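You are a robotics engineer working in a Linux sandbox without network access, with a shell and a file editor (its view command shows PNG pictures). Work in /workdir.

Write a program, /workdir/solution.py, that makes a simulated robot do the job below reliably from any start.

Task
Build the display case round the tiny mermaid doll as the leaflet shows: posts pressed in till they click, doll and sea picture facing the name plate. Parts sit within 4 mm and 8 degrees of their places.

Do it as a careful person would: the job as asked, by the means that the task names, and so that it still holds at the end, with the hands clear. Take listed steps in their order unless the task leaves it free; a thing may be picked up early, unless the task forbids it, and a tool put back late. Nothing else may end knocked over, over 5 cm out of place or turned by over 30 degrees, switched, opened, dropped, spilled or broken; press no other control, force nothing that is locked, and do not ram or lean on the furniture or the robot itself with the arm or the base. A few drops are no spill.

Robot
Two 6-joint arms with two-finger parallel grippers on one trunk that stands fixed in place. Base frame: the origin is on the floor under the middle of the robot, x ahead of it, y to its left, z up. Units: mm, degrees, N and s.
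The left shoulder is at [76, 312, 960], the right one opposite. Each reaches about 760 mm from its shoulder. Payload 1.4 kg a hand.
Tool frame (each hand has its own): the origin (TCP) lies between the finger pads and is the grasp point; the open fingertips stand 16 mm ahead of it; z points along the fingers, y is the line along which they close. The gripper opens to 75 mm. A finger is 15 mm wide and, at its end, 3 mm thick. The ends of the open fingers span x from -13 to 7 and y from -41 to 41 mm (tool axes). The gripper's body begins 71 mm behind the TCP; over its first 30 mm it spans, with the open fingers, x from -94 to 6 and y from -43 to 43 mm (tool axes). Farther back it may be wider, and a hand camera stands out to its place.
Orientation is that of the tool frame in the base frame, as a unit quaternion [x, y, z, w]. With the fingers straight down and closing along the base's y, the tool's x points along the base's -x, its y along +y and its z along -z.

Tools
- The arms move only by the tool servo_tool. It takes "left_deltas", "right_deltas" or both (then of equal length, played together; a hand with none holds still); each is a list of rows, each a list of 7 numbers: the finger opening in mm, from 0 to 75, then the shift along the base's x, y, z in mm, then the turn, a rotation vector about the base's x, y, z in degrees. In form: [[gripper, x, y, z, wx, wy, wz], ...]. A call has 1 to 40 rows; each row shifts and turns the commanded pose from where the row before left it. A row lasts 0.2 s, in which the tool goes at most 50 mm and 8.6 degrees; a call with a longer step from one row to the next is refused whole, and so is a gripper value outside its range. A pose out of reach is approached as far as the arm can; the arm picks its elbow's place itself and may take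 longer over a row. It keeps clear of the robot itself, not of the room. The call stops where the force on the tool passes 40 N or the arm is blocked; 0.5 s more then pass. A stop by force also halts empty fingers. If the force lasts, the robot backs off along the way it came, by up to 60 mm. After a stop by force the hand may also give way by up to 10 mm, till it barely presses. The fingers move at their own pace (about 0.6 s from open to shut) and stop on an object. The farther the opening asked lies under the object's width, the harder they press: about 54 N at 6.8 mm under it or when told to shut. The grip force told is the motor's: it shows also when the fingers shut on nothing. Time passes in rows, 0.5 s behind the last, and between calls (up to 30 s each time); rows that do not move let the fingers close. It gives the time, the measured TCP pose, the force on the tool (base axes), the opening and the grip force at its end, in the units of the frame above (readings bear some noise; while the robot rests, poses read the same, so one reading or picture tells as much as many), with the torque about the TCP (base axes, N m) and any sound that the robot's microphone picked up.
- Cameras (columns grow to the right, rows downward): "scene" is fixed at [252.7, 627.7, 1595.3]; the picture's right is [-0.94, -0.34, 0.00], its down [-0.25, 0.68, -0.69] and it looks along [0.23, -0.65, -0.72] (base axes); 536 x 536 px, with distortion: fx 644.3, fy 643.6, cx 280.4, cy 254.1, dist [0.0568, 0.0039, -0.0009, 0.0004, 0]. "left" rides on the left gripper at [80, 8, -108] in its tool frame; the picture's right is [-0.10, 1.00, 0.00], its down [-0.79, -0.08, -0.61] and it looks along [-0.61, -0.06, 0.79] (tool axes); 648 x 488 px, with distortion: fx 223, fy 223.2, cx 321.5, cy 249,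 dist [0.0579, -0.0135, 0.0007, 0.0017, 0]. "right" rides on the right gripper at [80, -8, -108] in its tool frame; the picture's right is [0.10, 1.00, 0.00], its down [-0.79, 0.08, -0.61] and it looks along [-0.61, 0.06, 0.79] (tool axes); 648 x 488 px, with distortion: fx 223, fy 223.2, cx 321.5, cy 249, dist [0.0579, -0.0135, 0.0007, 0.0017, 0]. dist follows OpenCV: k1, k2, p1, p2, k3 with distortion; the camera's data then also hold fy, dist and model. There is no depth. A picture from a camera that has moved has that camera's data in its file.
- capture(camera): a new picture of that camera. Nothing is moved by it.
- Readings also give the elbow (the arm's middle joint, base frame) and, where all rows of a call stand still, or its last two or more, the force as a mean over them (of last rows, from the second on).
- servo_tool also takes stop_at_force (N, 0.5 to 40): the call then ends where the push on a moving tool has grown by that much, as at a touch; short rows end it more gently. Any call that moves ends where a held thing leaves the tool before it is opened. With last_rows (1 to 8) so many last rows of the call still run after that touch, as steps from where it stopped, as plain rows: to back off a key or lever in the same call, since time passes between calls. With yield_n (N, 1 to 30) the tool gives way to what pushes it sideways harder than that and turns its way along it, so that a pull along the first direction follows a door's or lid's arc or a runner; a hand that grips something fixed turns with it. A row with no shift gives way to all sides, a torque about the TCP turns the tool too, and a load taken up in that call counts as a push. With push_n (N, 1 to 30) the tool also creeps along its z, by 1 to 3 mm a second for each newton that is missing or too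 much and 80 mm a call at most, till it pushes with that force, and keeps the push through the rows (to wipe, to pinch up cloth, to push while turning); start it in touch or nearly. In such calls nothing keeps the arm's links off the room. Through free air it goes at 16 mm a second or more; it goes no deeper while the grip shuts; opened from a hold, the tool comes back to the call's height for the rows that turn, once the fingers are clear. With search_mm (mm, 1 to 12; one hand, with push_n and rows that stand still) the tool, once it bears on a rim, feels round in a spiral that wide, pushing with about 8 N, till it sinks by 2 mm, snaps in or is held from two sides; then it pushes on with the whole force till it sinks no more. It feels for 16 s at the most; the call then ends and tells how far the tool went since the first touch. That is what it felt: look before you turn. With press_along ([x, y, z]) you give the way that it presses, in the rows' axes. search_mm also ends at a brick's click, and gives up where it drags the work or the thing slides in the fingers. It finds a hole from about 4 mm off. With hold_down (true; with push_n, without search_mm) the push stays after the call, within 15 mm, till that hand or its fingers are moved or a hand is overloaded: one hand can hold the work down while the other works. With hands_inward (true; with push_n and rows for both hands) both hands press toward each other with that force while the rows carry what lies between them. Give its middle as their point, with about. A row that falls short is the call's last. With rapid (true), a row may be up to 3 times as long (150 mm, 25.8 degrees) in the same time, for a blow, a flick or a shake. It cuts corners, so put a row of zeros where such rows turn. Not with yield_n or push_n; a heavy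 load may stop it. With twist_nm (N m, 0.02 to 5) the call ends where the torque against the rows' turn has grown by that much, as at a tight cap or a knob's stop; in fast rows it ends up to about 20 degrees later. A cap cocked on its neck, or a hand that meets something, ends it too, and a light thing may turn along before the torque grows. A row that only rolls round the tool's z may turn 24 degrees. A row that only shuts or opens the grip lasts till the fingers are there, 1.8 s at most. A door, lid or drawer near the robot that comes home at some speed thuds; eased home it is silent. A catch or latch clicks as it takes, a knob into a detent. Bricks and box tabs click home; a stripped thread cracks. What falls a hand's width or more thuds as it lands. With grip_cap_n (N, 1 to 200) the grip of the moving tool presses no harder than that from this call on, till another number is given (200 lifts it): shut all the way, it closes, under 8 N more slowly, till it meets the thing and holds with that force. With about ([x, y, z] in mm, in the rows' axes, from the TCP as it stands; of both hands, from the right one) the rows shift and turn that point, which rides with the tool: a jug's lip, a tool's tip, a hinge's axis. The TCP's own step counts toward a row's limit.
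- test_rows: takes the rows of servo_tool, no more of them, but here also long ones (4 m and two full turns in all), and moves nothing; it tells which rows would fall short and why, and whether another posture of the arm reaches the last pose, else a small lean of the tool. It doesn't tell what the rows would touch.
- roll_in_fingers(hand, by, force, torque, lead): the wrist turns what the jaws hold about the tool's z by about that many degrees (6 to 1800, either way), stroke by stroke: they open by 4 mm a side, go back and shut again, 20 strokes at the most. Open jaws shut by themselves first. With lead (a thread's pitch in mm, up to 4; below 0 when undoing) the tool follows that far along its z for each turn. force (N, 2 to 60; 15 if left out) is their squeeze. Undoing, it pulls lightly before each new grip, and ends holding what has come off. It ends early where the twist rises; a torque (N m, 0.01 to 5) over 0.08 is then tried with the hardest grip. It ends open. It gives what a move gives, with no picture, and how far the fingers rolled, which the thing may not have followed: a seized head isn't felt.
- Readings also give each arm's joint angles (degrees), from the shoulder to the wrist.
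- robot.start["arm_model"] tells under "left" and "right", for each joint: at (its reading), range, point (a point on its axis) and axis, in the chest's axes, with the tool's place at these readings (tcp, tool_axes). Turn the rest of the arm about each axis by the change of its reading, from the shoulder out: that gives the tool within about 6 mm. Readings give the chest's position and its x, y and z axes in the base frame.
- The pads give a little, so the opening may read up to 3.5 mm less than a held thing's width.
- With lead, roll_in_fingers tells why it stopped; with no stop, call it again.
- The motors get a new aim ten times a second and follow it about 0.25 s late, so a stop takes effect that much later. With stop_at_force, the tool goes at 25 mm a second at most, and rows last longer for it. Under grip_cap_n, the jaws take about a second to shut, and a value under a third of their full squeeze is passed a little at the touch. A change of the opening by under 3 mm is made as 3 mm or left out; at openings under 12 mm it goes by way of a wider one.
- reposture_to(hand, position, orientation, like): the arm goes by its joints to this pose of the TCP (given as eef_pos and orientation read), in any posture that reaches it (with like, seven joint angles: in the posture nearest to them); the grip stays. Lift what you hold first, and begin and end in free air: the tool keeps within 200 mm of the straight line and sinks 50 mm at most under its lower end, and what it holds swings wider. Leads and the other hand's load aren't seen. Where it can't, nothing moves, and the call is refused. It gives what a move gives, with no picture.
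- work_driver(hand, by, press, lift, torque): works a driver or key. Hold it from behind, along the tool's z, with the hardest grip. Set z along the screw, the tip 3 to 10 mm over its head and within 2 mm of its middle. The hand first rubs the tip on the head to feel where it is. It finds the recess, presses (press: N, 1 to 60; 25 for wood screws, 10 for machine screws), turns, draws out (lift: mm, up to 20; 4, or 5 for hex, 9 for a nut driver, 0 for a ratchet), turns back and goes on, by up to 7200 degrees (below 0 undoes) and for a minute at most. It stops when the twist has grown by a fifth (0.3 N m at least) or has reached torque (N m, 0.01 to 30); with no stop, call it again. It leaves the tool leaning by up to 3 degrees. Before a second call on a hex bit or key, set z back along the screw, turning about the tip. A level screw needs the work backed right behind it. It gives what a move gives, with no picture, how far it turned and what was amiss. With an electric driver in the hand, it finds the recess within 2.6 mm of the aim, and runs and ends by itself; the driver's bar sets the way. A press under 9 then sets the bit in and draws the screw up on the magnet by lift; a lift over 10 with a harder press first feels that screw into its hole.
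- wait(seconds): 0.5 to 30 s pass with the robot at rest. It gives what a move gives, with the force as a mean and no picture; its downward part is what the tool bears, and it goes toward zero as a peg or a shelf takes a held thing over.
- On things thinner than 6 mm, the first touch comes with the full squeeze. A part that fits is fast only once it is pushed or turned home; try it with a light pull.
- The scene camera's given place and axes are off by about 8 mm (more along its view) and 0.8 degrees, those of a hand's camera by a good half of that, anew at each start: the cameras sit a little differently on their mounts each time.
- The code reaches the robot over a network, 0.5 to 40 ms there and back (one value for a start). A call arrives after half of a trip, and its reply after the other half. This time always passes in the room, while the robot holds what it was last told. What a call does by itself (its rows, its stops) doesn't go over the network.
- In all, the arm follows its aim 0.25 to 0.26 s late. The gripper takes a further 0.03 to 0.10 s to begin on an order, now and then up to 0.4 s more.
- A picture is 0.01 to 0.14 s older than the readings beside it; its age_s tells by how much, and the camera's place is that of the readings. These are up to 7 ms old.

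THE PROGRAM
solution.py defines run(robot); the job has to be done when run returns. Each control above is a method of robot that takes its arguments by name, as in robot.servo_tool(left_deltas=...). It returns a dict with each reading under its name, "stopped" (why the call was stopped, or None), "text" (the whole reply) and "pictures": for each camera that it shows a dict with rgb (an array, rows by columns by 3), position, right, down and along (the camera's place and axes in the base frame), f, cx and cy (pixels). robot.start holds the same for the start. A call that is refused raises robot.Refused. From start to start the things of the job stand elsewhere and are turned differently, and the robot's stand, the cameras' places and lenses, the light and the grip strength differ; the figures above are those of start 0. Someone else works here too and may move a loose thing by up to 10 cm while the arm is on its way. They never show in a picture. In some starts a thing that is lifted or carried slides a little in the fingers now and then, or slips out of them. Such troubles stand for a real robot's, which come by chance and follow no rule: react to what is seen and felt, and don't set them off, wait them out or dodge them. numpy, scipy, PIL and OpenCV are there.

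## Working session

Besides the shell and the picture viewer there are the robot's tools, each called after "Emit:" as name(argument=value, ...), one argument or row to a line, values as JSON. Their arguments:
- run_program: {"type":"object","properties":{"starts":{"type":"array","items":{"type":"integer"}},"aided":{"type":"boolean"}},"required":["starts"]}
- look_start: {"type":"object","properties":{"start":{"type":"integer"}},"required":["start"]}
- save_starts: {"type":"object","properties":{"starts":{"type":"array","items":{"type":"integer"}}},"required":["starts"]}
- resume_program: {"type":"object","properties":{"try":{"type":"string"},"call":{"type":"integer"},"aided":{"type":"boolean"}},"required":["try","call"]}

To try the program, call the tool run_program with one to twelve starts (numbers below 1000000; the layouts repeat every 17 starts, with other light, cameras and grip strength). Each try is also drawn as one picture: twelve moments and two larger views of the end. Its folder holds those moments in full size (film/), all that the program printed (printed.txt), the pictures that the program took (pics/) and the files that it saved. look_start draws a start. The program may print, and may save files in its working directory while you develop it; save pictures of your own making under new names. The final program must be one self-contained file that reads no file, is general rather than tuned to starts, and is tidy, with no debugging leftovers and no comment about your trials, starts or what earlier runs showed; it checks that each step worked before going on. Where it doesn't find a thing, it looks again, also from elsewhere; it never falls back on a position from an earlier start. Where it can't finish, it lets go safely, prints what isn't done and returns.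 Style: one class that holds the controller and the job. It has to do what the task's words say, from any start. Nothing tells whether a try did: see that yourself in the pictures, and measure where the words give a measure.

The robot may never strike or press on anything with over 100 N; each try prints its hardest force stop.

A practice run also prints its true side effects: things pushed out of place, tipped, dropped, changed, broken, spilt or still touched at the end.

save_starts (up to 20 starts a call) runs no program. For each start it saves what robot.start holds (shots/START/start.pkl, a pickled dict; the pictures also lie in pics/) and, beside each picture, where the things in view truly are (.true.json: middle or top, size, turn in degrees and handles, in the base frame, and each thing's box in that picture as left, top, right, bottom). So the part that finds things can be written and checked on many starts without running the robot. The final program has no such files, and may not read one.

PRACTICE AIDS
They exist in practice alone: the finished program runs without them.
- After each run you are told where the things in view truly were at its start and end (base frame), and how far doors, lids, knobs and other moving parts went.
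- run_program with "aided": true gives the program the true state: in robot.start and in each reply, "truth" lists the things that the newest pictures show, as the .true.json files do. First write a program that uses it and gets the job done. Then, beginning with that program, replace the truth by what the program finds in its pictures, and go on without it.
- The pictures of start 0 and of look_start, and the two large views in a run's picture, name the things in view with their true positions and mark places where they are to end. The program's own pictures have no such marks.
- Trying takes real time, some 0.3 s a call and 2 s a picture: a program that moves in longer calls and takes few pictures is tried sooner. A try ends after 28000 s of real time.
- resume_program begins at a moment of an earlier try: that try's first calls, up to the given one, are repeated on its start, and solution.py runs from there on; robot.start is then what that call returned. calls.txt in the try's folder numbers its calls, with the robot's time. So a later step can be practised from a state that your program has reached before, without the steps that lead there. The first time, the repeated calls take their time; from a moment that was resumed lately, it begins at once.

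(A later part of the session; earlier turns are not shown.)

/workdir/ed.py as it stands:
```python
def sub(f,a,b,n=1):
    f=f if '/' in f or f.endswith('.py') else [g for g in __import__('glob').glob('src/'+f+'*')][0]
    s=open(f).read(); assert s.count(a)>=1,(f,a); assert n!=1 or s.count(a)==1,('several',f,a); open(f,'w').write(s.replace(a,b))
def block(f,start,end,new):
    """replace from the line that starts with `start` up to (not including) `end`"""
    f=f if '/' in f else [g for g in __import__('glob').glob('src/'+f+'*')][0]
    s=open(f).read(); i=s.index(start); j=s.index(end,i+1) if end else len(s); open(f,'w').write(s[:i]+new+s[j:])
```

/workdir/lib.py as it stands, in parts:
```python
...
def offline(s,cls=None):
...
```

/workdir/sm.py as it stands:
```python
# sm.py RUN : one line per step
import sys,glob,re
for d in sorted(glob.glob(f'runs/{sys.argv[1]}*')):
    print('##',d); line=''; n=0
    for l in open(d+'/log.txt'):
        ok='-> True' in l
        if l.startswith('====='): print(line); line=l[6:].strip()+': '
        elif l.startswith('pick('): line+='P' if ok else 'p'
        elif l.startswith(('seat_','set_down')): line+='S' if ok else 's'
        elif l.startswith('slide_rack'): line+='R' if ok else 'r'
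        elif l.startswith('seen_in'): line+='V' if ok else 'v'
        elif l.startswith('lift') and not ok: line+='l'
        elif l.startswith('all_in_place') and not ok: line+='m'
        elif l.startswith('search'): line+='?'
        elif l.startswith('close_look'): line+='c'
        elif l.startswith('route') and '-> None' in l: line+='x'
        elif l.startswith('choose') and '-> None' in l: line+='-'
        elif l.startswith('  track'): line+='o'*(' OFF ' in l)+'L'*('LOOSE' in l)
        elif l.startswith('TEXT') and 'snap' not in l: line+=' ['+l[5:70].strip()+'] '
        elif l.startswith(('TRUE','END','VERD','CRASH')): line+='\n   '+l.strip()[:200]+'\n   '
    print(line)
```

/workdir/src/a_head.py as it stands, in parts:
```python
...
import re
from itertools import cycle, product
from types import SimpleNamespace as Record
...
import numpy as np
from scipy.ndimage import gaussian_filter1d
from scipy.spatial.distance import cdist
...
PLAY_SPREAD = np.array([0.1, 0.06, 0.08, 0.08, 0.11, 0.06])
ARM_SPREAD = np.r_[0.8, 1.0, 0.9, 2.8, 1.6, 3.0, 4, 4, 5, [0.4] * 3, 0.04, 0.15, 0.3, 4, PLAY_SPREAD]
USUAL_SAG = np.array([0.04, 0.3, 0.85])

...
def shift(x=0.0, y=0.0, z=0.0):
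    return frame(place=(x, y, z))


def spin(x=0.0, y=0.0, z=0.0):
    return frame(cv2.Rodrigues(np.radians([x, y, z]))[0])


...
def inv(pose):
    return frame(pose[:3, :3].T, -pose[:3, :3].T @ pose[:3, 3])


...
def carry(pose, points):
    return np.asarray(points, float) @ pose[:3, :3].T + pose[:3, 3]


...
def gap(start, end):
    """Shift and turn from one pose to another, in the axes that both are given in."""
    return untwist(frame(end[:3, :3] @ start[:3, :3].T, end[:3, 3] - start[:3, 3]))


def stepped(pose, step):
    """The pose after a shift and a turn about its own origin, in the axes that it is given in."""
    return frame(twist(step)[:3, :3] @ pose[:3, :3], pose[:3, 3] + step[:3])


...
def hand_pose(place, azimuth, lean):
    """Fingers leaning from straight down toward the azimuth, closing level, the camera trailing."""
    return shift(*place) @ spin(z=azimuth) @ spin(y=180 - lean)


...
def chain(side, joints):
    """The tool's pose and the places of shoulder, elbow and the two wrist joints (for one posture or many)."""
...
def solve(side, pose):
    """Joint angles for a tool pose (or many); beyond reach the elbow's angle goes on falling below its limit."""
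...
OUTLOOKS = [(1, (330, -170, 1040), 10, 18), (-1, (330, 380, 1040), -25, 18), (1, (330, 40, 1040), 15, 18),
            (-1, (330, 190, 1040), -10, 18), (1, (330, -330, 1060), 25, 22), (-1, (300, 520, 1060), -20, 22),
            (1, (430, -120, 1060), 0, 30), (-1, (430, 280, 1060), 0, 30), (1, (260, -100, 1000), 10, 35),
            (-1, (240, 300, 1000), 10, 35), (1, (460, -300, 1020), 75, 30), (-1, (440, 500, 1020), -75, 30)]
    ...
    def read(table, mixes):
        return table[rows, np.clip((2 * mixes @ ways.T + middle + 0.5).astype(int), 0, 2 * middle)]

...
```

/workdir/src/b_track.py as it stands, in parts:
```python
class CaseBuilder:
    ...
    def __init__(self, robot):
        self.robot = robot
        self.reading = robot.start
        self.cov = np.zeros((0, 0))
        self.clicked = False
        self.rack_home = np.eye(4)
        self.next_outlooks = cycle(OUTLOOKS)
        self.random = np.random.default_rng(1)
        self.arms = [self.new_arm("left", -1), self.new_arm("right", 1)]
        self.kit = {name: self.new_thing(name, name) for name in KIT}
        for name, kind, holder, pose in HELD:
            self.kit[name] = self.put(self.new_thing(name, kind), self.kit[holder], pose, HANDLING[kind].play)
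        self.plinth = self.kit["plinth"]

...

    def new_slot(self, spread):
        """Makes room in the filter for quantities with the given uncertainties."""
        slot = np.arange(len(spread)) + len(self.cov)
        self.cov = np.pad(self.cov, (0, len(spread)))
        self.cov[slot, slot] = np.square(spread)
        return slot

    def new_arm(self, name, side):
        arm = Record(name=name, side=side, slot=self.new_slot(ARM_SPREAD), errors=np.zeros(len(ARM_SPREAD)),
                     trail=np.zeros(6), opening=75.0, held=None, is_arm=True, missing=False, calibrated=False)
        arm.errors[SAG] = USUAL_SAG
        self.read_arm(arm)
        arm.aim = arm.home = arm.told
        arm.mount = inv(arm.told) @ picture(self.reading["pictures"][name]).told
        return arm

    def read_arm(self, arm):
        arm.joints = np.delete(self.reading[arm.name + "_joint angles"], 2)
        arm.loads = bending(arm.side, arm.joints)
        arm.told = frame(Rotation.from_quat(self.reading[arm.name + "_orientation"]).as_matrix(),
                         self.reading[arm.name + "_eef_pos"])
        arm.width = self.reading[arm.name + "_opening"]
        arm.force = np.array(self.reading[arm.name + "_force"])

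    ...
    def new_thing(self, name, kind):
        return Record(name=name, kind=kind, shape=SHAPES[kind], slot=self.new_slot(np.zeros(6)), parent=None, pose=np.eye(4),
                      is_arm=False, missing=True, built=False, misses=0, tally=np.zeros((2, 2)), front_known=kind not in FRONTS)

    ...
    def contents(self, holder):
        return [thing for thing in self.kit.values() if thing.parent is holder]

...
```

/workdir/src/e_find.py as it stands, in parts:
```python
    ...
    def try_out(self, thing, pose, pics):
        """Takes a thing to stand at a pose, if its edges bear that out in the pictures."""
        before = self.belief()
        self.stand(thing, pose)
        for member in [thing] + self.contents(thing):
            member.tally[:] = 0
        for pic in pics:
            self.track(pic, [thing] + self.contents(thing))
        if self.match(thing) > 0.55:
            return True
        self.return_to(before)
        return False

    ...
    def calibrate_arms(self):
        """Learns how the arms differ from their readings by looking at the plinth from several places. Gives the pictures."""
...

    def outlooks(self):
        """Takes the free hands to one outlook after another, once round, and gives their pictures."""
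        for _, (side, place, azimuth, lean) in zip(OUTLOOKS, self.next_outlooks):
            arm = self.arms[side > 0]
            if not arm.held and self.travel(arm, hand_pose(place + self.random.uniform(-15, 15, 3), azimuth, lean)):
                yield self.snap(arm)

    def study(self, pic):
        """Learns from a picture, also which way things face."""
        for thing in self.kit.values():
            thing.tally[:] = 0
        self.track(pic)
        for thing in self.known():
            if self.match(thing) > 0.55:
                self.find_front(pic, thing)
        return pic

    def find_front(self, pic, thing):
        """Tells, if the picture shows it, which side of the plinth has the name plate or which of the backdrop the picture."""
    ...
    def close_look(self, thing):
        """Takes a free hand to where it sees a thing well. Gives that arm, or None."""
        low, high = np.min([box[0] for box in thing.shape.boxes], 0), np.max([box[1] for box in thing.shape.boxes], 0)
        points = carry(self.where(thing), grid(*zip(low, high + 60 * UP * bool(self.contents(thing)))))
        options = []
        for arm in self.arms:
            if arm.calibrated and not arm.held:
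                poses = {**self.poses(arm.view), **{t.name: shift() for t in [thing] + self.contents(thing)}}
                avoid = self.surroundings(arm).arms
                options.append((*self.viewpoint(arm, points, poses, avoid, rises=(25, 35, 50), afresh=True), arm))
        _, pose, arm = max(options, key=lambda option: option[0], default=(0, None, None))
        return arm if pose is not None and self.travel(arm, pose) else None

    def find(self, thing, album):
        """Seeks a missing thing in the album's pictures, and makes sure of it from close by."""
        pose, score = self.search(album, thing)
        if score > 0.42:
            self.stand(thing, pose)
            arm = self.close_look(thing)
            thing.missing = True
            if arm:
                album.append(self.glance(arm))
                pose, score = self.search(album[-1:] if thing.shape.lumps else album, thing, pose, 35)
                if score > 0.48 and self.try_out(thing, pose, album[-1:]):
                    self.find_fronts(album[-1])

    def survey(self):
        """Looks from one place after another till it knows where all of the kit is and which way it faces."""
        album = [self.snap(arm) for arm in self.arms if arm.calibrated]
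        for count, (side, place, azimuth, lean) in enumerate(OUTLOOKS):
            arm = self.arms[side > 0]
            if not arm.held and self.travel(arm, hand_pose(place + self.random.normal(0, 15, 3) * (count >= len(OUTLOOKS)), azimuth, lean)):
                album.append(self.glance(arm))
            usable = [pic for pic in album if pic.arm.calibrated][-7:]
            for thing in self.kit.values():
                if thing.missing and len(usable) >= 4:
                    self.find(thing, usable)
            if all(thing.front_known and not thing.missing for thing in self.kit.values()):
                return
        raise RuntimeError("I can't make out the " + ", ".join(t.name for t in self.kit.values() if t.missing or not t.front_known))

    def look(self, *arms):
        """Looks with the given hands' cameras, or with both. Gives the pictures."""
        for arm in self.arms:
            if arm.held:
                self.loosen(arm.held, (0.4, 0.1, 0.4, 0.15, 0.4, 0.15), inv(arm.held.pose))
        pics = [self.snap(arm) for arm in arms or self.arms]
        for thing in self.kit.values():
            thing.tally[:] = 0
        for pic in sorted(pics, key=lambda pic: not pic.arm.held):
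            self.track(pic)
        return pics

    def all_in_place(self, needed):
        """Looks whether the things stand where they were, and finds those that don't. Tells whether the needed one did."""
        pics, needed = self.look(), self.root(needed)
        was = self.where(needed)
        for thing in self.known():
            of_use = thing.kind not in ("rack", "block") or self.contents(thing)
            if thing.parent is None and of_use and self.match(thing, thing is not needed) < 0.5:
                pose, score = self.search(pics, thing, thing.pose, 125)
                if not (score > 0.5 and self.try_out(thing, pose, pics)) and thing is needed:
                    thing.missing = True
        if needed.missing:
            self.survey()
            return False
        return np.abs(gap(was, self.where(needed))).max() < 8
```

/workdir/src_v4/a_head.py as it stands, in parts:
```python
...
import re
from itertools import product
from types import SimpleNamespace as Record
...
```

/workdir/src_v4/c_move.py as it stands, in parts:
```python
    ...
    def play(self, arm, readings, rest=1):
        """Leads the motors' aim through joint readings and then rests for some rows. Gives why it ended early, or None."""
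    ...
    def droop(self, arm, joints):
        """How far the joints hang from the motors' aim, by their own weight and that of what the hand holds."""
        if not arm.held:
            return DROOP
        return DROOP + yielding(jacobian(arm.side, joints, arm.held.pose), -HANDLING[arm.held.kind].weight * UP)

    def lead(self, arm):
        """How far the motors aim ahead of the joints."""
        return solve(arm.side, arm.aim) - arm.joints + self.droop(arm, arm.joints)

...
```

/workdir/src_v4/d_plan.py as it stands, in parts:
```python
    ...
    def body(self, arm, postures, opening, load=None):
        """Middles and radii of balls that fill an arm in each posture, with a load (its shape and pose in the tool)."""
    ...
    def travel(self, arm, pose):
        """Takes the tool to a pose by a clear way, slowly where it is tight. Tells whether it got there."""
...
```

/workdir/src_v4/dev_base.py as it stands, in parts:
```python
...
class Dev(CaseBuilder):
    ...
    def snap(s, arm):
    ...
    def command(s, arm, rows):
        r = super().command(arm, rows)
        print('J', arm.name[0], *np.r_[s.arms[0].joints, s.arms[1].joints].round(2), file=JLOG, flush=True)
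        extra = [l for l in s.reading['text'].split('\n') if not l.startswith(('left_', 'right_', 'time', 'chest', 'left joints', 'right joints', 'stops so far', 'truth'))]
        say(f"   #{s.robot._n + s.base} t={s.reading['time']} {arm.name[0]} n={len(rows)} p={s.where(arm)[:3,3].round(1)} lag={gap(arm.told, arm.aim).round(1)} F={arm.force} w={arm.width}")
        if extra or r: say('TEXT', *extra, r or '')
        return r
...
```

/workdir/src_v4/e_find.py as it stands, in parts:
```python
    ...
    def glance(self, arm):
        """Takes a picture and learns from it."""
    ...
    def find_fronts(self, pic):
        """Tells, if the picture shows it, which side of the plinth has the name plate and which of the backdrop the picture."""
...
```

```bash
cd /workdir && sed -n 340,432p src/a_head.py; cat lib.py; cat mk2.sh lg.sh clean.sh ed.py
```

```text
def pane_shape(clear):
    """A clear pane shows only as an outline that is tinted on its inner side."""
    edges = box_edges(PANE_WIDTH / 2 - 0.1, 1.5, 0, PANE_HEIGHT - 0.1, bottom=not clear, spacing=2.5 if clear else 4)
    if clear:
        edges = np.vstack(edges + [edge(a, b, out, -UP, 2.5) for out, _, a, b in sides(PANE_WIDTH / 2 - 0.1, 1.5)])
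        edges[:, 12:15] = -edges[:, 6:9] - edges[:, 9:12]
    return shape(edges, (PANE_WIDTH / 2, 1.5, 0, PANE_HEIGHT), clear=clear)


def doll_shape():
    """A round foot and ellipsoids (lumps), of which those off the middle come in pairs."""
    rows = [(colour, np.multiply(row, (1, 1, 1, 1, 1, 1, 1, 1, 1) if way > 0 else (-1, 1, 1, 1, 1, 1, 1, -1, -1)))
            for colour, *row in DOLL for way in ((1, -1) if row[0] else (1,))]
    lumps = Record(colours=np.array([colour for colour, _ in rows]), middles=np.array([row[:3] for _, row in rows]),
                   axes=np.array([spin(*row[6:])[:3, :3] * row[3:6] for _, row in rows]))
    return shape([ring(17, 12.5), ring(17, 1.9, upright=True)], (15.5, 15.5, 0, 14), (15, 12, 14, 72), (11, 12, 72, 97), lumps=lumps)


def lump_depths(lumps, eye, points):
    """Where the ray to each point enters each lump, as a share of the way to the point (infinite if it misses)."""
    back = np.linalg.inv(lumps.axes)
    start, rays = np.einsum("kij,kj->ki", back, eye - lumps.middles), np.einsum("kij,nj->nki", back, points - eye)
    a, b, c = (rays ** 2).sum(2), (rays * start).sum(2), (start ** 2).sum(1) - 1
    return np.where(b * b > a * c * (1 + 1e-6), (-b - np.sqrt(np.abs(b * b - a * c))) / a, np.inf)


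def outline(lumps, eye, edges):
    """The edges that the lumps don't hide from the eye, and the lumps' own outlines against other colours."""
    rows = [edges[lump_depths(lumps, eye, edges[:, :3]).min(1) > 1]]
    for colour, middle, axes in zip(lumps.colours, lumps.middles, lumps.axes):
        toward = np.linalg.solve(axes, eye - middle)
        angle = np.linspace(0, 2 * np.pi, int(np.sort(norm(axes.T))[1:].sum()) + 4, endpoint=False)[:, None]
        _, first, second = np.linalg.svd(toward[None])[2]
        round_ = np.cos(angle) * first + np.sin(angle) * second
        places = middle + (toward / (toward @ toward) + np.sqrt(1 - 1 / (toward @ toward)) * round_) @ axes.T
        along = np.cross(toward, round_) @ axes.T
        depths = lump_depths(lumps, eye, places)
        seen = (depths.min(1) > 1) & np.isinf(depths[:, lumps.colours == colour]).all(1)
        rows.append(np.c_[places, along / norm(along)[:, None], np.zeros((len(places), 9))][seen])
    return np.vstack(rows)


def finger_shape(opening):
    edges = []
    for way in (-1, 1):
        line = (FINGER + [0, opening / 2, 0]) * [1, way, 1]
        edges += [edge(a, b, (0.6, 0, -0.8), (0.6, 0, -0.8), 3) for a, b in zip(line, line[1:])]
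    return shape(edges)


SHAPES = {
    "plinth": plinth_shape(),
    "block": shape(box_edges(35.8, 44.9, 0, 17.5), (36, 45, 0, 18)),
    "rack": shape(box_edges(53.1, 84.1, 0, 19.8), (53, 84, 0, 20)),
    "lid": shape(box_edges(65.85, 65.85, 0.5, 13.9), (66, 66, 0, 14), (11, 11, 14, 39)),
    "doll": doll_shape(),
    "post": post_shape(),
    "pane": pane_shape(True),
    "backdrop": pane_shape(False),
}


# The things that stand on the table, and the parts in the holders: name, kind, holder and pose.
KIT = ("plinth", "doll", "lid", "rack", "block")
HELD = [(f"post {k}", "post", "block", shift(x, y, 6.5)) for k, (x, y) in enumerate(grid((-22, 22), (-28, 28)))]
HELD += [(f"pane {k}", "pane", "rack", shift(0, y, 4.8)) for k, y in enumerate((-67.5, -22.5, 22.5))]
HELD += [("backdrop", "backdrop", "rack", shift(0, 67.5, 4.8))]


def probes(colour, points, normals=(0, 0, 0)):
    """Points that show a colour, if they have a normal only toward that side."""
    points = np.asarray(points, float).reshape(-1, 3)
    return Record(colour=colour, points=points, normals=np.broadcast_to(normals, points.shape).astype(float))


def border(half_x, half_y, height):
    return np.vstack([np.linspace(a, b, 4, endpoint=False) for _, _, a, b in sides(half_x, half_y)]) + height * UP


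def doll_probes():
    lumps, ways = SHAPES["doll"].lumps, Rotation.random(40, random_state=1).apply(UP)
    groups = [probes("teal", (0, -1, 38))]
    for colour in ("teal", "pink", "hair", "skin", "purple"):
        own = lumps.colours == colour
        points = (lumps.middles[own, None] + 0.9 * ways @ lumps.axes[own].transpose(0, 2, 1)).reshape(-1, 3)
        normals = (ways @ np.linalg.inv(lumps.axes[own])).reshape(-1, 3)
        depths = norm(np.einsum("kij,nkj->nki", np.linalg.inv(lumps.axes), points[:, None] - lumps.middles))
        bare = (depths.min(1) > 0.89) & (depths[:, ~own].min(1) > 1) & ((colour != "skin") | (points[:, 2] < 86))
        groups.append(probes(colour, points[bare], (normals / norm(normals)[:, None])[bare]))
    return groups

import zlib,glob,pickle,os,sys,json,time
exec(''.join(open(f).read() for f in sorted(glob.glob('/workdir/src/[a-y]_*.py'))))
np.set_printoptions(precision=2, suppress=True, linewidth=200)
from vw import sheet,crop,gam
def rundir(r):
    return r if isinstance(r,str) and os.path.isdir(r) else sorted(glob.glob(f'/workdir/runs/{r}*' if isinstance(r,str) else f'/workdir/runs/{r:03d}_*'))[0]
def layout(s):
    T={}
    for c in ['scene','left','right']:
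        for t in json.load(open(f'/workdir/shots/{s}/pics/000_{c}.true.json'))['things']:
            if t['name']!='doll': T.setdefault(t['name'],[]).append(t)
    return T
def offline(s,cls=None):
    st=pickle.load(open(f'/workdir/shots/{s}/start.pkl','rb')); b=(cls or CaseBuilder)(Record(start=st)); T=layout(s)
    P=lambda t: shift(*t['centre'][:2],TABLE)@spin(z=t['yaw']); g=lambda n:P(T[n][0]); k=b.kit
    for n,p in dict(plinth=g('case plinth'),lid=g('case lid'),doll=g('tiny mermaid doll'),block=g('post block') if 'post block' in T else g('case plinth')@shift(134,50),rack=g('sea backdrop')@shift(0,-67.5)).items():
        b.stand(k[n],p,.3)
    for t in k.values(): t.front_known=True
    for a in b.arms:
        a.calibrated=True; pic=picture(st['pictures'][a.name]); pic.arm=a; b.mask_hand(pic); a.view=pic
    return b
def gripinfo(g):
    z=g[:3,2]; az=np.degrees(np.arctan2(-g[0,1],g[1,1]))
    return f"az{az:.0f} ln{np.degrees(np.arctan2(z[0]*np.cos(np.radians(az))+z[1]*np.sin(np.radians(az)),-z[2])):.0f} x{g[0,3]:.0f} z{g[2,3]:.0f}"
def rawshot(run,n):
    d=open(f'{run}/shot{n:03d}.pkl','rb').read(); st,p=pickle.loads(d if d[0]==0x80 else zlib.decompress(d))
    if 'rgb' not in p: p['rgb']=cv2.imdecode(p.pop('png'),1)
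    return st,p
def revive(p):
    pic=Record(**p); pic.soft=cv2.GaussianBlur(16*np.sqrt(pic.rgb.astype(np.float32)+4),(0,0),.5); pic.maps={}; pic.claimed=0*pic.masked
    return pic
def shot(run,n,*more,cls=None):
    """state at shot n (before tracking), its picture; more: other shots taken at the same time"""
    run=rundir(run); st,p=rawshot(run,n); b=(cls or CaseBuilder).__new__(cls or CaseBuilder); b.__dict__.update(st)
    for a in b.arms: a.trail=getattr(a,'trail',np.zeros(6))
    for t in b.kit.values(): t.shape=SHAPES[t.kind]; t.tally=getattr(t,'tally',np.zeros((2,2)))
    pics=[revive(p)]
    for m in more:
        q=revive(rawshot(run,m)[1]); q.arm=b.arms[q.arm.side>0]; pics.append(q)
    return (b,*pics)
def overlay(b,pic,z=2,box=None,g=0.7,only=None):
    im=cv2.resize(gam(pic.rgb,g),None,fx=z,fy=z,interpolation=cv2.INTER_CUBIC)
    for tg in b.targets(pic,b.known()):
        if only is not None and tg.thing.name not in only: continue
        P=tg.pose_of(None); px=project(pic,carry(P,tg.edges[:,:3])); _,pl,st=edge_peaks(pic,P,tg.edges,1,tg.tinted)
        for p,ok in zip(px,((np.abs(pl)<.8)*trust(st)).max(1)>.25):
            cv2.circle(im,tuple(((p+.5)*z).astype(int)),1,(0,255,0) if ok else (255,0,0),-1)
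    if box: im=im[box[1]*z:box[3]*z,box[0]*z:box[2]*z]
    return im
def devclass():
    src=open('/workdir/src/dev_base.py').read().replace("JLOG = open('joints.txt', 'w')","JLOG = open('/dev/null','w')").replace("LOG = open('log.txt', 'w')","LOG = sys.stdout"); exec(src,globals()); return Dev
def ck(run,name,cls=None):
    b=(cls or CaseBuilder).__new__(cls or CaseBuilder); b.__dict__.update(pickle.load(open(f'{rundir(run)}/ck_{name}.pkl','rb')))
    for t in b.kit.values(): t.shape=SHAPES[t.kind]
    for a in b.arms: a.trail=getattr(a,'trail',np.zeros(6))
    return b
#!/bin/bash
cd /workdir; cat $(ls src/[a-y]_*.py) "$@" > solution.py; python3 -m py_compile solution.py
#!/bin/bash
# lg.sh RUN : condensed log
for d in runs/$1*; do echo "## $d"; grep -v '^  track\|^   #\|^route\|^viewpoint\|^CHECK' $d/log.txt | cut -c1-${2:-170}; done
#!/bin/bash
rm -rf /workdir/runs/*/pics; df -h /workdir | tail -1
def sub(f,a,b,n=1):
    f=f if '/' in f or f.endswith('.py') else [g for g in __import__('glob').glob('src/'+f+'*')][0]
    s=open(f).read(); assert s.count(a)>=1,(f,a); assert n!=1 or s.count(a)==1,('several',f,a); open(f,'w').write(s.replace(a,b))
def block(f,start,end,new):
    """replace from the line that starts with `start` up to (not including) `end`"""
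    f=f if '/' in f else [g for g in __import__('glob').glob('src/'+f+'*')][0]
    s=open(f).read(); i=s.index(start); j=s.index(end,i+1) if end else len(s); open(f,'w').write(s[:i]+new+s[j:])
```

```bash
cd /workdir && ls runs | tail -20; grep -h -B1 -A1 '^TEXT.*short' runs/02[23]*/log.txt | cut -c1-420 | head -60; cat t35.py
```

```text
021_start18
021_start21
021_start22
021_start23
022_start18
022_start22
022_start25
022_start38
023_start24
023_start26
023_start27
023_start28
023_start29
023_start30
023_start31
023_start32
023_start33
023_start34
023_start36
023_start37
   #898 t=1118.7 l n=25 p=[438.2 -80.4 984.1] lag=[-0.6 -2.8 -7.4  0.7 -0.2  0.9] F=[-0.9  1.8 -0.1] w=2.0
TEXT left hand out of reach, approached as far as the arm can: row 20 (row 20: the arm can't take that pose from this posture; short by 8.0 mm and 2.0 degrees) (row 20: the arm can't take that pose from this posture; short by 8.0 mm and 2.0 degrees
route(right,[14.27 10.95 87.55 81.33 89.33 14.05]) -> <(20, 6)> cpu0 
--
   #953 t=1183.2 l n=7 p=[ 427.2 -105.9  917.7] lag=[ -2.1  -2.3 -15.6   0.4   0.8  -0.6] F=[ 0.  -0.2  3.8] w=2.0
TEXT left hand out of reach, approached as far as the arm can: row 5 (row 5: the arm would meet the other arm; short by 7.0 mm and 0.0 degrees) (row 5: the arm would meet the other arm; short by 7.0 mm and 0.0 degrees
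  track l328 plinth:92 doll:71 lid:100 rack:78 block:70 post0:95 post1:38 post2:88 post3:55 pane1:88 pane2:85 backdrop:52 
--
   #190 t=298.7 l n=16 p=[412.5 128.7 872. ] lag=[ 7.2 -5.5 -1.7 -0.  -1.1  1.2] F=[-6.9  4.  -0.5] w=44.1
TEXT left hand out of reach, approached as far as the arm can: row 14 (row 14: the arm would meet the other arm; short by 4.0 mm and 1.0 degrees) (row 14: the arm would meet the other arm; short by 4.0 mm and 1.0 degrees
route(right,[49.96 28.14 77.97 73.77 89.44 49.16]) -> <(2, 6)> cpu0 
--
   #195 t=303.4 l n=2 p=[412.9 128.2 871.7] lag=[ 6.3 -8.3 -3.5  0.1 -1.1  2.1] F=[-5.7  3.5 -1.2] w=44.1
TEXT left hand out of reach, approached as far as the arm can: row 1 (row 1: the arm would meet the other arm; short by 4.0 mm and 1.0 degrees) (row 1: the arm would meet the other arm; short by 4.0 mm and 1.0 degrees
   #196 t=304.3 l n=2 p=[413.4 127.9 872.2] lag=[ 6.2 -8.4 -3.6  0.1 -1.1  2.1] F=[-6.5  4.9  0.1] w=44.1
TEXT left hand out of reach, approached as far as the arm can: row 1 (row 1: the arm would meet the other arm; short by 3.0 mm and 1.0 degrees) (row 1: the arm would meet the other arm; short by 3.0 mm and 1.0 degrees
   #197 t=305.2 l n=2 p=[413.4 127.8 872.2] lag=[ 6.1 -8.3 -3.6  0.1 -1.1  2.1] F=[-5.9  3.7 -0.8] w=44.1
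TEXT left hand out of reach, approached as far as the arm can: row 1 (row 1: the arm would meet the other arm; short by 3.0 mm and 1.0 degrees) (row 1: the arm would meet the other arm; short by 3.0 mm and 1.0 degrees
   #198 t=306.3 l n=2 p=[413.4 127.8 872.3] lag=[ 5.8 -8.  -3.6  0.1 -1.1  2.1] F=[-5.7  4.8  0.3] w=44.1
TEXT left hand out of reach, approached as far as the arm can: row 1 (row 1: the arm would meet the other arm; short by 3.0 mm and 1.0 degrees) (row 1: the arm would meet the other arm; short by 3.0 mm and 1.0 degrees
   #199 t=308.6 l n=8 p=[413.4 128.3 816.6] lag=[ -3.1  -3.2 -11.1   0.7   0.4   1.7] F=[1.4 1.  3. ] w=44.1
from t34 import *
run=rundir(sys.argv[1]); D=data(run)[sys.argv[2]]
for i,d in enumerate(D):
    if d[-1]>=6: 
        s=np.sign(d[6:12])*(abs(d[6:12])>1)
        print(i,int(d[-1]),d[:6].round(),np.where(s!=0,d[12:18]+DROOP-s*FRICTION,np.nan).round(1),d[-2])
```

```bash
cd /workdir && cat > e.py <<'EOF'
from ed import *
sub('a_head','''ARM_SPREAD = np.r_[0.8, 1.0, 0.9, 2.8, 1.6, 3.0, 4, 4, 5, [0.4] * 3, 0.04, 0.15, 0.3, 4, PLAY_SPREAD]
''','''ARM_SPREAD = np.diag(np.r_[0.4, 0.55, 0.55, 2.8, 1.6, 2.8, 4, 4, 5, [0.4] * 3, 0.04, 0.15, 0.3, 4, PLAY_SPREAD])
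ARM_SPREAD[[0, 1, 2], [4, 3, 3]] = 0.65, 1.0, -0.85  # the offsets go together, so that they turn the tool more than they shift it
''')
sub('a_head','from itertools import cycle, product','from itertools import product')
sub('a_head','from scipy.ndimage','from scipy.linalg import block_diag\nfrom scipy.ndimage')
sub('b_track','        self.next_outlooks = cycle(OUTLOOKS)\n','        self.next_outlook = 0\n')
block('b_track','    def new_slot','    def new_arm','''    def new_slot(self, spread):
        """Makes room in the filter for quantities whose errors are the given matrix times errors of unit size."""
        self.cov = block_diag(self.cov, spread @ spread.T)
        return np.arange(len(self.cov) - len(spread), len(self.cov))

''')
sub('b_track',', missing=False, calibrated=False)',', missing=False)')
sub('b_track','self.new_slot(np.zeros(6))','self.new_slot(np.zeros((6, 6)))')
block('e_find','    def outlooks','    def study','''    def outlooks(self):
        """Takes the free hands to one outlook after another, once round, and gives their pictures."""
        for _ in OUTLOOKS:
            side, place, azimuth, lean = OUTLOOKS[self.next_outlook % len(OUTLOOKS)]
            arm = self.arms[side > 0]
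            self.next_outlook += 1
            if not arm.held and self.travel(arm, hand_pose(place + self.random.uniform(-15, 15, 3), azimuth, lean)):
                yield self.snap(arm)

''')
sub('e_find','if arm.calibrated and not arm.held:','if not arm.held:')
sub('e_find','album.append(self.glance(arm))\n                pose, score','album.append(self.study(self.snap(arm)))\n                pose, score')
sub('e_find','                    self.find_fronts(album[-1])\n','''                    for member in [thing] + self.contents(thing):
                        self.find_front(album[-1], member)
''')
block('e_find','    def survey','    def look(','''    def survey(self, album):
        """Looks from one place after another till it knows where all of the kit is and which way it faces."""
        for pic in self.outlooks():
            album = album[-6:] + [self.study(pic)]
            for thing in self.kit.values():
                if thing.missing and len(album) > 2:
                    self.find(thing, album)
            if all(thing.front_known and not thing.missing for thing in self.kit.values()):
                return
        raise RuntimeError("I can't make out the " + ", ".join(t.name for t in self.kit.values() if t.missing or not t.front_known))

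''')
sub('e_find','            self.survey()\n','            self.survey(pics)\n')
sub('f_job','            self.survey()\n','            self.survey(self.calibrate_arms())\n')
EOF
python3 e.py; sed -i 's/a.calibrated=True; //' lib.py
cat > src/dev_e4.py <<'EOF'
def run(robot):
    b = Dev(robot); a = b.arms[1]
    def wiggle(tag):
        j = solve(a.side, a.aim); L = []
        d = np.array([4, -4, 4, 4, 4, 4.])
        b.play(a, [j - d], 2)
        for s in (1, -1):
            b.play(a, np.linspace(j - s * d, j + s * d, 6)[1:], 2); L.append(b.lead(a))
        b.play(a, [j], 2)
        print(tag, 'bias', ((L[0] + L[1]) / 2).round(2), 'fric', ((L[0] - L[1]) / 2).round(2))
    def anchor():
        t = b.reading['time']; j = a.joints
        b.reading = robot.reposture_to(hand=a.name, position=a.aim[:3, 3].tolist(), orientation=Rotation.from_matrix(a.aim[:3, :3]).as_quat().tolist(), like=b.reading[a.name + '_joint angles'])
        b.read_arm(a); print('anchor', b.reading['time'] - t, (a.joints - j).round(2), b.lead(a).round(2), [l for l in b.reading['text'].split('\n') if not l.startswith(('left_', 'right_', 'chest'))])
    home = shift(z=60) @ a.aim
    b.play(a, [solve(1, home)]); wiggle('start')
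    anchor(); wiggle('after anchor')
    for k, goal in enumerate([shift(330, 0, 0) @ home, shift(0, 0, 400) @ home, shift(0, b.arms[0].told[1, 3] - home[1, 3] - 60, 0) @ home @ spin(z=20)]):
        poses = [stepped(home, gap(home, goal) * k / 20) for k in range(1, 21)]
        print('short', b.command(a, poses + poses[-1:] * 2), b.lead(a).round(2), gap(a.told, a.aim).round(1))
        start = a.aim; b.command(a, [stepped(start, gap(start, home) * k / 20) for k in range(1, 21)])
        wiggle('after short'); anchor(); wiggle('after anchor')
    # stop by force
    start = a.aim; rows = [[75, 0, 20, 0, 0, 0, 0]] * 5
    b.reading = robot.servo_tool(right_deltas=rows, stop_at_force=0.5); b.read_arm(a); print(b.reading['stopped']); 
    a.aim = a.told if b.reading['stopped'] else shift(0, 100, 0) @ start
    wiggle('after stop'); anchor(); wiggle('after anchor')
EOF
./mk2.sh src/dev_base.py src/dev_e4.py
```

```text
(no output)
```

Emit:
run_program(
  starts=[0],
)

```text
start 0: the program ran to its end; ended at 83 s after 53 calls; force stops 0; side effects: none; picture: runs/024_start0/film.png
truly, at the start (base frame, mm): case plinth middle [434.0, 11.0, 741.0], turned -99.0 degrees; sea backdrop middle [563.0, 155.0, 791.0], turned -97.0 degrees; clear pane middle [518.0, 160.0, 791.0], turned -97.0 degrees; clear pane middle [474.0, 165.0, 791.0], turned -97.0 degrees; clear pane middle [429.0, 171.0, 791.0], turned -97.0 degrees; tiny mermaid doll middle [354.0, -130.0, 778.0], turned -67.0 degrees; case lid middle [612.0, -113.0, 749.0], turned -99.0 degrees; grooved post middle [452.0, -93.0, 800.0], turned -89.0 degrees; grooved post middle [508.0, -92.0, 800.0], turned -89.0 degrees; grooved post middle [453.0, -137.0, 800.0], turned -89.0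 degrees; grooved post middle [509.0, -136.0, 800.0], turned -89.0 degrees; post block middle [480.0, -115.0, 739.0], turned -89.0 degrees; photo printer middle [579.0, 487.0, 783.0], turned -9.0 degrees; closed laptop middle [550.0, 393.0, 738.0], turned -9.0 degrees; slotted block middle [496.0, 163.0, 740.0], turned -97.0 degrees
truly, at the end (base frame, mm): case plinth middle [434.0, 11.0, 741.0], turned -99.0 degrees; sea backdrop middle [563.0, 155.0, 791.0], turned -97.0 degrees; clear pane middle [518.0, 160.0, 791.0], turned -97.0 degrees; clear pane middle [474.0, 165.0, 791.0], turned -97.0 degrees; clear pane middle [429.0, 171.0, 791.0], turned -97.0 degrees; tiny mermaid doll middle [354.0, -130.0, 778.0], turned -67.0 degrees; case lid middle [612.0, -113.0, 749.0], turned -99.0 degrees; grooved post middle [452.0, -93.0, 800.0], turned -89.0 degrees; grooved post middle [508.0, -92.0, 800.0], turned -89.0 degrees; grooved post middle [453.0, -137.0, 800.0], turned -89.0 degrees; grooved post middle [509.0, -136.0, 800.0], turned -89.0 degrees; post block middle [480.0, -115.0, 739.0], turned -89.0 degrees; photo printer middle [579.0, 487.0, 783.0], turned -9.0 degrees; closed laptop middle [550.0, 393.0, 738.0], turned -9.0 degrees; slotted block middle [496.0, 163.0, 740.0], turned -97.0 degrees
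start bias [0.07 0.04 0.06 0.   0.01 0.06] fric [ 0.45 -0.95  0.5   0.8   0.85  0.5 ]
anchor 0.7000000000000002 [-0.1 -0.1  0.   0.   0.1  0. ] [ 0.12 -1.01  0.66  0.7   0.66  0.46] ['time: 8.0']
after anchor bias [-0.03 -0.01  0.01 -0.05 -0.09  0.01] fric [ 0.35 -1.2   0.85  0.55  0.75  0.35]
short (row 2: joint 4 at its end (1 is at the shoulder); short by 17.0 mm and 0.0 degrees [-0.31  1.46 -1.85  1.44  0.66 -0.16] [ 3.2 -3.1 -0.1 -0.9  0.5 -0.1]
after short bias [ 0.07  0.39 -1.14  0.8   0.01  0.06] fric [ 0.35 -1.    0.4   0.7   0.75  0.5 ]
anchor 0.7000000000000028 [0.  0.1 0.  0.9 0.3 0.2] [ 0.12 -0.31 -0.54  0.7   0.46  0.36] ['time: 26.6']
after anchor bias [ 0.02 -0.21  0.36 -0.05 -0.04  0.16] fric [ 0.3  -1.1   1.    0.35  0.7   0.5 ]
short (row 1: joint 4 at its end (1 is at the shoulder); short by 16.0 mm and 0.0 degrees [ 0.62 -0.7  -0.87  1.01  0.56  0.56] [-2.   1.3  8.2 -0.2 -1.   0.1]
after short bias [ 0.22  0.09 -0.39  0.35  0.11  0.16] fric [ 0.4  -1.1   0.95  0.45  0.75  0.4 ]
anchor 0.6999999999999957 [0.2 0.  0.2 0.  0.  0.4] [ 0.52 -0.51  0.06  1.    0.86  0.66] ['time: 44.8']
after anchor bias [ 0.22 -0.06 -0.14  0.1   0.01  0.31] fric [ 0.3  -1.15  0.9   0.4   0.75  0.45]
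short (row 2: joint 4 at its end (1 is at the shoulder); short by 31.0 mm and 1.0 degrees [ 0.22  1.35 -1.25  1.2   0.58  0.87] [ 0.9  1.  -1.2 -0.9  0.6 -0.5]
after short bias [ 0.12  0.79 -1.19  0.65  0.16  0.16] fric [ 0.4  -0.8   0.55  0.55  0.8   0.5 ]
anchor 0.7000000000000028 [0.  0.  0.1 0.  0.2 0.1] [ 0.22 -0.71 -0.04  1.1   0.66  0.56] ['time: 63.2']
after anchor bias [ 0.12 -0.31  0.26 -0.05  0.01  0.06] fric [ 0.4  -1.    0.5   0.65  0.75  0.4 ]
stopped in row 1 (right hand): the force on the tool changed by as much as was asked; the commanded pose now lies on the row's line, as far along as the tool got
after stop bias [ 0.38  0.01 -0.15  0.17  0.11  0.72] fric [ 0.45 -1.05  0.85  0.63  0.8   0.65]
anchor 0.7000000000000028 [0.1 0.  0.  0.  0.2 0.4] [ 0.33 -0.94  0.3   0.93  0.51  0.57] ['time: 77.2']
after anchor bias [ 0.03  0.01 -0.15  0.12  0.06 -0.03] fric [ 0.4  -0.85  0.45  0.68  0.75  0.4 ]
```

```bash
cd /workdir && cat > t36.py <<'EOF'
from lib import *
import re
for run in sorted(glob.glob('runs/0[12]*')):
    if not os.path.exists(run+'/joints.txt') or not os.path.exists(run+'/log.txt'): continue
    L=open(run+'/log.txt').read().split('\n'); J=[np.array(l.split()[2:],float) for l in open(run+'/joints.txt') if l.startswith('J')]
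    k=-1; b=None
    for i,l in enumerate(L):
        if l.startswith('   #'): k+=1
        if l.startswith('TEXT') and 'other arm' in l and k<len(J):
            b=b or offline(0); j=J[k]; w=float(L[i-1].split('w=')[1])
            A=b.body(b.arms[0],[j[:6]],w); B=b.body(b.arms[1],[j[6:]],w)
            D=cdist(A[0][0],B[0][0])-A[1][:,None]-B[1]; p,q=np.unravel_index(D.argmin(),D.shape)
            loc=lambda n,s,jj,P: ('link%d'%n if n<10 else carry(inv(chain(s,jj)[0]),P).round())
            print(run[5:],L[i-1].split()[0],D.min().round(),loc(p,-1,j[:6],A[0][0][p]),loc(q,1,j[6:],B[0][0][q]),chain(-1,j[:6])[0][:3,3].round(),chain(1,j[6:])[0][:3,3].round())
EOF
python3 t36.py; grep -l "left the tool" runs/*/log.txt; sed -n 318,340p src/a_head.py
```

```text
023_start30 #953 42.0 [ -44.    0. -166.] [  0.  36. -77.] [ 423. -117.  921.] [ 323. -220. 1003.]
023_start36 #190 56.0 [ -44.   -0. -166.] [-72.  24. -92.] [418. 121. 874.] [272.   3. 950.]
023_start36 #195 54.0 [ -44.    0. -166.] [-72.  24. -92.] [418. 120. 874.] [274.   3. 950.]
023_start36 #196 54.0 [ -44.    0. -166.] [-72.  24. -92.] [418. 119. 875.] [274.   3. 950.]
023_start36 #197 54.0 [ -44.    0. -166.] [-72.  24. -92.] [418. 119. 875.] [274.   3. 950.]
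023_start36 #198 54.0 [ -44.    0. -166.] [-72.  24. -92.] [418. 119. 875.] [274.   3. 950.]
runs/023_start28/log.txt

def box_distance(points, low, high):
    outside = np.maximum(low - points, points - high)
    return norm(np.maximum(outside, 0)) + np.minimum(outside.max(-1), 0)


def plinth_shape():
    edges = box_edges(67.9, 67.9, 0, PLINTH_TOP) + [ring(17.75, PLINTH_TOP)]
    for _, _, _, corner in sides(HOLE_PITCH, HOLE_PITCH):
        middle = corner + PLINTH_TOP * UP
        edges += [edge(middle + a, middle + b, UP, UP, 2.5, -out) for out, _, a, b in sides(5.3, 5.3)]
    return shape(edges, (68, 68, 0, PLINTH_TOP))


def post_shape():
    edges = box_edges(9, 9, TENON, POST_LENGTH - 4, top=False, bottom=False, spacing=5)
    for out, along, a, b in sides(9, 9):
        for way in (along, -along):
            lip = 9 * out + 1.95 * way
            edges.append(edge(lip + TENON * UP, lip + (POST_LENGTH - 6) * UP, out, out, 6, -way))
            edges.append(edge(lip + TENON * UP, 9 * (out + way) + TENON * UP, out, out, 2))
    for out, along, a, b in sides(4.8, 4.8):
        edges += [edge(b + UP, b + TENON * UP, out, along, 2.5), edge(a + 0.2 * UP, b + 0.2 * UP, out, out, 2)]
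```

```bash
cd /workdir && python3 sm.py 023_start30; grep -n '^lower\|^seat_pane\|^align\|^=====\|^set_down' runs/023_start30/log.txt | cut -c1-120 | sed -n 1,200p | awk 'NR>18' | head -70
```

```text
## runs/023_start30
??L?c??c??c??c?
left back post 68.2: oLLLPSV
right back post 149.5: PLSV
sea backdrop 212.2: -PLRLPLsLLLLLssLLLsLLsLLLLLsLLLsooLLsLsLSV
doll 762.6: PSLV
left front post 835.4: oLLLoLPLoLooooooSooV
right front post 907.1: oLLPLSV
left pane 967.3: PsLSV
right pane 1090.3: PoL [left hand out of reach, approached as far as the arm can: row 20] oLL [left hand out of reach, approached as far as the arm can: row 5 (] sLLsLLssLLLLSV
front pane 1375.7: LPoLRPssLsLssssssLsssssLsLsLLssssLSPsssLLsssssLLssLssssssssssssLssLssLsLs [heard: thud] ooooopoooLoopooooopooooopooooopooooop
   END 3578.8 8
   
   VERDICT FAIL front pane[49.6 49.8 -0.5]y89t0 lid[  93.6  195.  -131.5]y0t0
   
408:lower(50,6) -> 48.67 cpu0 astray [ 0.2  0.2 48.7 -0.1  0.2 -0.2]
412:lower(20,6) -> 25.88 cpu0 astray [ 0.7  0.5 25.9  0.5 -0.1 -0.2]
413:seat_pane() -> False cpu1 astray [ 0.7  0.5 25.9  0.5 -0.1 -0.2]
442:align() -> None cpu1 astray [ -0.4   0.2 113.4  -0.4   0.3  -0.1]
446:lower(105.00,4) -> 99.65 cpu0 astray [-0.3  0.8 99.6 -0.2  0.2 -0.3]
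450:lower(80,6) -> 76.42 cpu0 astray [-0.2  1.2 76.4 -0.3  0.2 -0.2]
454:lower(50,6) -> 50.99 cpu0 astray [ 0.   0.8 51.  -0.3  0.1  0.2]
458:lower(20,6) -> 24.29 cpu0 astray [ 0.5  1.  24.3  0.1 -0.   0.1]
462:lower(-2,6) -> 3.99 cpu0 astray [ 0.2  1.5  4.   0.6  0.1 -0.1]
463:seat_pane() -> False cpu1 astray [ 0.2  1.5  4.   0.6  0.1 -0.1]
505:align() -> None cpu1 astray [  0.4   0.2 113.2  -0.4   0.2  -0.2]
509:lower(105.00,4) -> 100.73 cpu0 astray [ -0.2   0.8 100.7  -0.1   0.3  -0.2]
513:lower(80,6) -> 74.37 cpu0 astray [-0.   1.4 74.4 -0.2  0.3 -0.2]
517:lower(50,6) -> 47.87 cpu0 astray [-0.2  0.9 47.9 -0.   0.2  0.1]
521:lower(20,6) -> 25.30 cpu0 astray [ 0.6  1.1 25.3  0.2 -0.1  0.2]
522:seat_pane() -> False cpu1 astray [ 0.6  1.1 25.3  0.2 -0.1  0.2]
549:align() -> None cpu1 astray [  0.2   0.2 112.1  -0.6   0.3  -0.4]
553:lower(105.00,4) -> 101.87 cpu0 astray [  0.2   1.  101.9  -0.1   0.1  -0.1]
557:lower(80,6) -> 78.29 cpu0 astray [ 0.2  0.9 78.3 -0.  -0.  -0.1]
561:lower(50,6) -> 52.36 cpu0 astray [ 0.6  1.  52.4 -0.  -0.1  0.1]
565:lower(20,6) -> 24.77 cpu0 astray [ 0.9  1.  24.8  0.1 -0.1  0.1]
569:lower(-2,6) -> 4.74 cpu0 astray [ 1.1  0.9  4.7  0.  -0.   0. ]
570:seat_pane() -> False cpu1 astray [ 1.1  0.9  4.7  0.  -0.   0. ]
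592:align() -> None cpu1 astray [ -0.5   0.1 113.6  -0.7   0.4  -0.3]
596:lower(105.00,4) -> 100.70 cpu0 astray [  0.    1.1 100.7  -0.4   0.2   0.1]
600:lower(80,6) -> 75.50 cpu0 astray [ 0.1  0.8 75.5 -0.6  0.1  0.2]
604:lower(50,6) -> 51.56 cpu0 astray [ 0.3  0.6 51.6 -0.5  0.1  0.1]
608:lower(20,6) -> 24.57 cpu0 astray [ 0.7  0.6 24.6 -0.2 -0.  -0. ]
612:lower(-2,6) -> 4.43 cpu0 astray [ 0.8  0.8  4.4  0.   0.1 -0.1]
613:seat_pane() -> False cpu1 astray [ 0.8  0.8  4.4  0.   0.1 -0.1]
659:align() -> None cpu1 astray [  0.6  -0.7 116.8  -0.7   0.2  -0.2]
663:lower(105.00,4) -> 118.08 cpu0 astray [ -0.5  -1.9 118.1  -0.    0.1  -0. ]
664:seat_pane() -> False cpu0 astray [ -0.5  -1.9 118.1  -0.    0.1  -0. ]
713:align() -> None cpu1 astray [  1.8  -2.4 115.3  -1.1  -0.   -0.5]
717:lower(105.00,4) -> 118.15 cpu0 astray [  0.   -1.9 118.1  -0.4   0.   -0.2]
718:seat_pane() -> False cpu0 astray [  0.   -1.9 118.1  -0.4   0.   -0.2]
754:align() -> None cpu1 astray [  0.2  -0.1 111.1  -0.8   0.4  -0.4]
758:lower(105.00,4) -> 99.82 cpu0 astray [ 0.6  0.6 99.8 -0.6  0.1  0. ]
762:lower(80,6) -> 74.08 cpu0 astray [ 0.6  0.6 74.1 -0.5  0.1 -0. ]
766:lower(50,6) -> 51.97 cpu0 astray [ 0.8  1.1 52.  -0.1 -0.1  0.2]
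770:lower(20,6) -> 23.32 cpu0 astray [ 0.6  0.6 23.3 -0.2  0.  -0. ]
774:lower(-2,6) -> 2.69 cpu0 astray [ 0.4  0.9  2.7  0.   0.4 -0.1]
775:seat_pane() -> True cpu1 astray [ 0.4  0.9  2.7  0.   0.4 -0.1]
785:===== doll 762.6
848:align() -> None cpu2 astray [-0.4 -0.1  4.  -0.1 -0.1  0. ]
852:lower(-2,3) -> -0.20 cpu0 astray [-0.5  0.6 -0.2 -0.   0.2 -0. ]
853:set_down() -> True cpu0 astray [-0.5  0.6 -0.2 -0.   0.2 -0. ]
863:===== left front post 835.4
913:align() -> None cpu1 astray [-0.2 -0.6  8.9  0.1  0.2 -0.1]
931:===== right front post 907.1
980:align() -> None cpu1 astray [ 0.1 -0.4  9.9  0.1  0.2 -0. ]
998:===== left pane 967.3
1069:align() -> None cpu2 astray [ -1.4   0.4 111.8   0.4   0.5   0. ]
1073:lower(105.00,4) -> 112.28 cpu0 astray [ -1.8   0.1 112.3   0.    0.3   0. ]
1074:seat_pane() -> False cpu0 astray [ -1.8   0.1 112.3   0.    0.3   0. ]
1100:align() -> None cpu1 astray [ -0.1   1.5 113.1   0.4   0.7   0.2]
1104:lower(105.00,4) -> 103.46 cpu0 astray [  0.3   0.5 103.5   0.5   0.7   0.1]
1108:lower(80,6) -> 77.58 cpu0 astray [ 0.3  0.8 77.6  0.5  0.4  0. ]
1112:lower(50,6) -> 52.13 cpu0 astray [ 0.4  0.6 52.1  0.3 -0.  -0.1]
1116:lower(20,6) -> 20.96 cpu0 astray [ 0.2  0.8 21.   0.5  0.3 -0. ]
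1120:lower(-2,6) -> 0.13 cpu0 astray [ 0.5  0.9  0.1  0.5  0.1 -0. ]
1121:seat_pane() -> True cpu2 astray [ 0.5  0.9  0.1  0.5  0.1 -0. ]
1131:===== right pane 1090.3
1212:align() -> None cpu2 astray [  1.2  -1.  113.9  -0.4  -0.4  -0.1]
1216:lower(105.00,4) -> 105.02 cpu0 astray [  0.8  -0.  105.    0.1  -0.3   0.1]
1220:lower(80,6) -> 79.78 cpu0 astray [ 0.4 -0.  79.8  0.1 -0.3  0.1]
1225:lower(50,6) -> 60.02 cpu0 astray [ 0.9 -0.1 60.   0.  -0.4  0.1]
1226:seat_pane() -> False cpu1 astray [ 0.9 -0.1 60.   0.  -0.4  0.1]
1261:align() -> None cpu1 astray [  1.2  -0.6 114.2  -0.1  -0.2  -0.1]
1265:lower(105.00,4) -> 102.60 cpu0 astray [ -0.2   0.2 102.6   0.4  -0.   -0.1]
```

```bash
cd /workdir && grep -h '^lower(-2.00\|^lower(-2,' runs/02[23]*/log.txt | sed 's/lower(//; s/) ->//' | awk '{print $1,$2}' | sort | awk '{a[$1]=a[$1]" "$2} END{for(k in a) print k, a[k]}' | cut -c1-900; grep -n -B12 -A12 "left the tool" runs/023_start28/log.txt | cut -c1-230 | head -50
```

```text
-2,6  -0.05 -0.10 -0.18 -0.22 -0.24 -0.29 -0.34 -0.37 -0.38 -0.72 -0.84 0.00 0.02 0.05 0.13 0.13 0.16 0.21 0.22 0.26 0.27 0.28 0.30 0.34 0.37 0.42 0.43 0.46 0.47 0.56 0.62 0.79 0.79 0.98 1.00 1.74 1.99 2.07 2.22 2.44 2.48 2.49 2.59 2.69 3.11 3.26 3.50 3.58 3.99 4.18 4.43 4.74 5.35 5.71 7.55
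-2,3  -0.15 -0.20 -0.20 -0.29 -0.33 -0.46 -0.48 -0.64 0.04 0.07 0.25 0.27 0.58 0.63 0.77 0.87 0.91 1.09 1.32 1.33 1.79 1.92 1.99 12.41 14.36 2.22 2.28 2.31 2.47 2.59 2.92 3.00 3.00 3.75 4.49 4.56 4.96 5.23 5.54 6.05
897-  track r248 plinth:77 doll:49 lid:95 rack:79 block:84 post0:30 post1:33 post2:79 post3:49 pane0:0 pane1:30 pane2:74 backdrop:56 
898-all_in_place(lid) -> True cpu0 
899-   #620 t=857.6 l n=2 p=[584.3 -13.7 811.8] lag=[ 2.2 -4.9 -6.7 -1.1 -0.2 -0. ] F=[-10.4   4.6   0.8] w=44.0
900-   #621 t=860.0 l n=8 p=[585.1 -15.7 764.5] lag=[ -4.4   1.3 -16.5   0.1   0.8  -0.5] F=[-0.2 -1.5  3.2] w=44.0
901-  track l249 lid:78 block:83 LOOSE:block[ 1 -1  0  0  0  0] 
902-   #623 t=861.7 l n=2 p=[586.1 -15.2 764. ] lag=[ -4.7   2.4 -19.1   1.    0.7  -0.4] F=[ 1.6 -0.2  3.5] w=44.0
903-   #624 t=862.9 l n=2 p=[585.5 -15.  760.9] lag=[ -3.9   5.7 -19.1   1.2   1.1   0.2] F=[ 2.8 -1.1  3.3] w=44.0
904-   #625 t=864.0 l n=1 p=[586.1 -15.6 761.4] lag=[ -4.4   6.2 -19.1   1.3   1.4   0.3] F=[ 1.  -1.7  4.5] w=21.8
905-  track l250 lid:80 block:88 
906-  track r251 plinth:71 doll:49 lid:95 block:71 post0:32 post1:46 post2:75 post3:30 pane0:8 pane1:44 pane2:85 backdrop:58 
907-pick() -> True cpu1 astray [ 196.4  -94.9 -131.     0.     0.    -0.2]
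908-   #628 t=868.7 l n=16 p=[589.7 -16.3 873.9] lag=[0. 0. 0. 0. 0. 0.] F=[-1.6  0.8 -0.9] w=0.0
909:TEXT stopped in row 12 (left hand): the held thing left the tool; the commanded pose is now the measured one stopped in row 12 (left hand): the held thing left the tool; the commanded pose is now the measured one
910-  track l252 lid:11 block:32  OFF lid[ -2.  -6. 113.]y-2t0
911-  track r253 plinth:68 doll:44 lid:34 rack:46 block:73 post0:31 post1:40 post2:72 post3:31 pane0:5 pane1:36 pane2:74 backdrop:61  OFF lid[ -2.  -5. 113.]y-2t0
912-lift() -> False cpu1 astray [199.7 -95.5 -18.8  -0.2  -0.8  -0.1]
913-route(left,[15.01 11.58 92.71 75.66 90.25 14.9 ]) -> <(15, 6)> cpu1 
914-   #631 t=874.7 l n=17 p=[329.9 218.2 986.4] lag=[-6.3  1.9 -0.7  0.3  0.5  1.1] F=[ 5.8 -1.9  1.8] w=75.0
915-route(right,[-25.26  24.57  82.11  72.57  90.53 -24.69]) -> <(16, 6)> cpu0 
916-   #632 t=879.3 r n=18 p=[ 363.1 -464.2  949.9] lag=[ 0.3 -3.3 -1.9 -0.5  0.2  0.3] F=[-7.6  3.5 -2.5] w=75.0
917-END 879.3 9
918-VERDICT FAIL lid[  89.7  200.5 -131.5]y2t0
```

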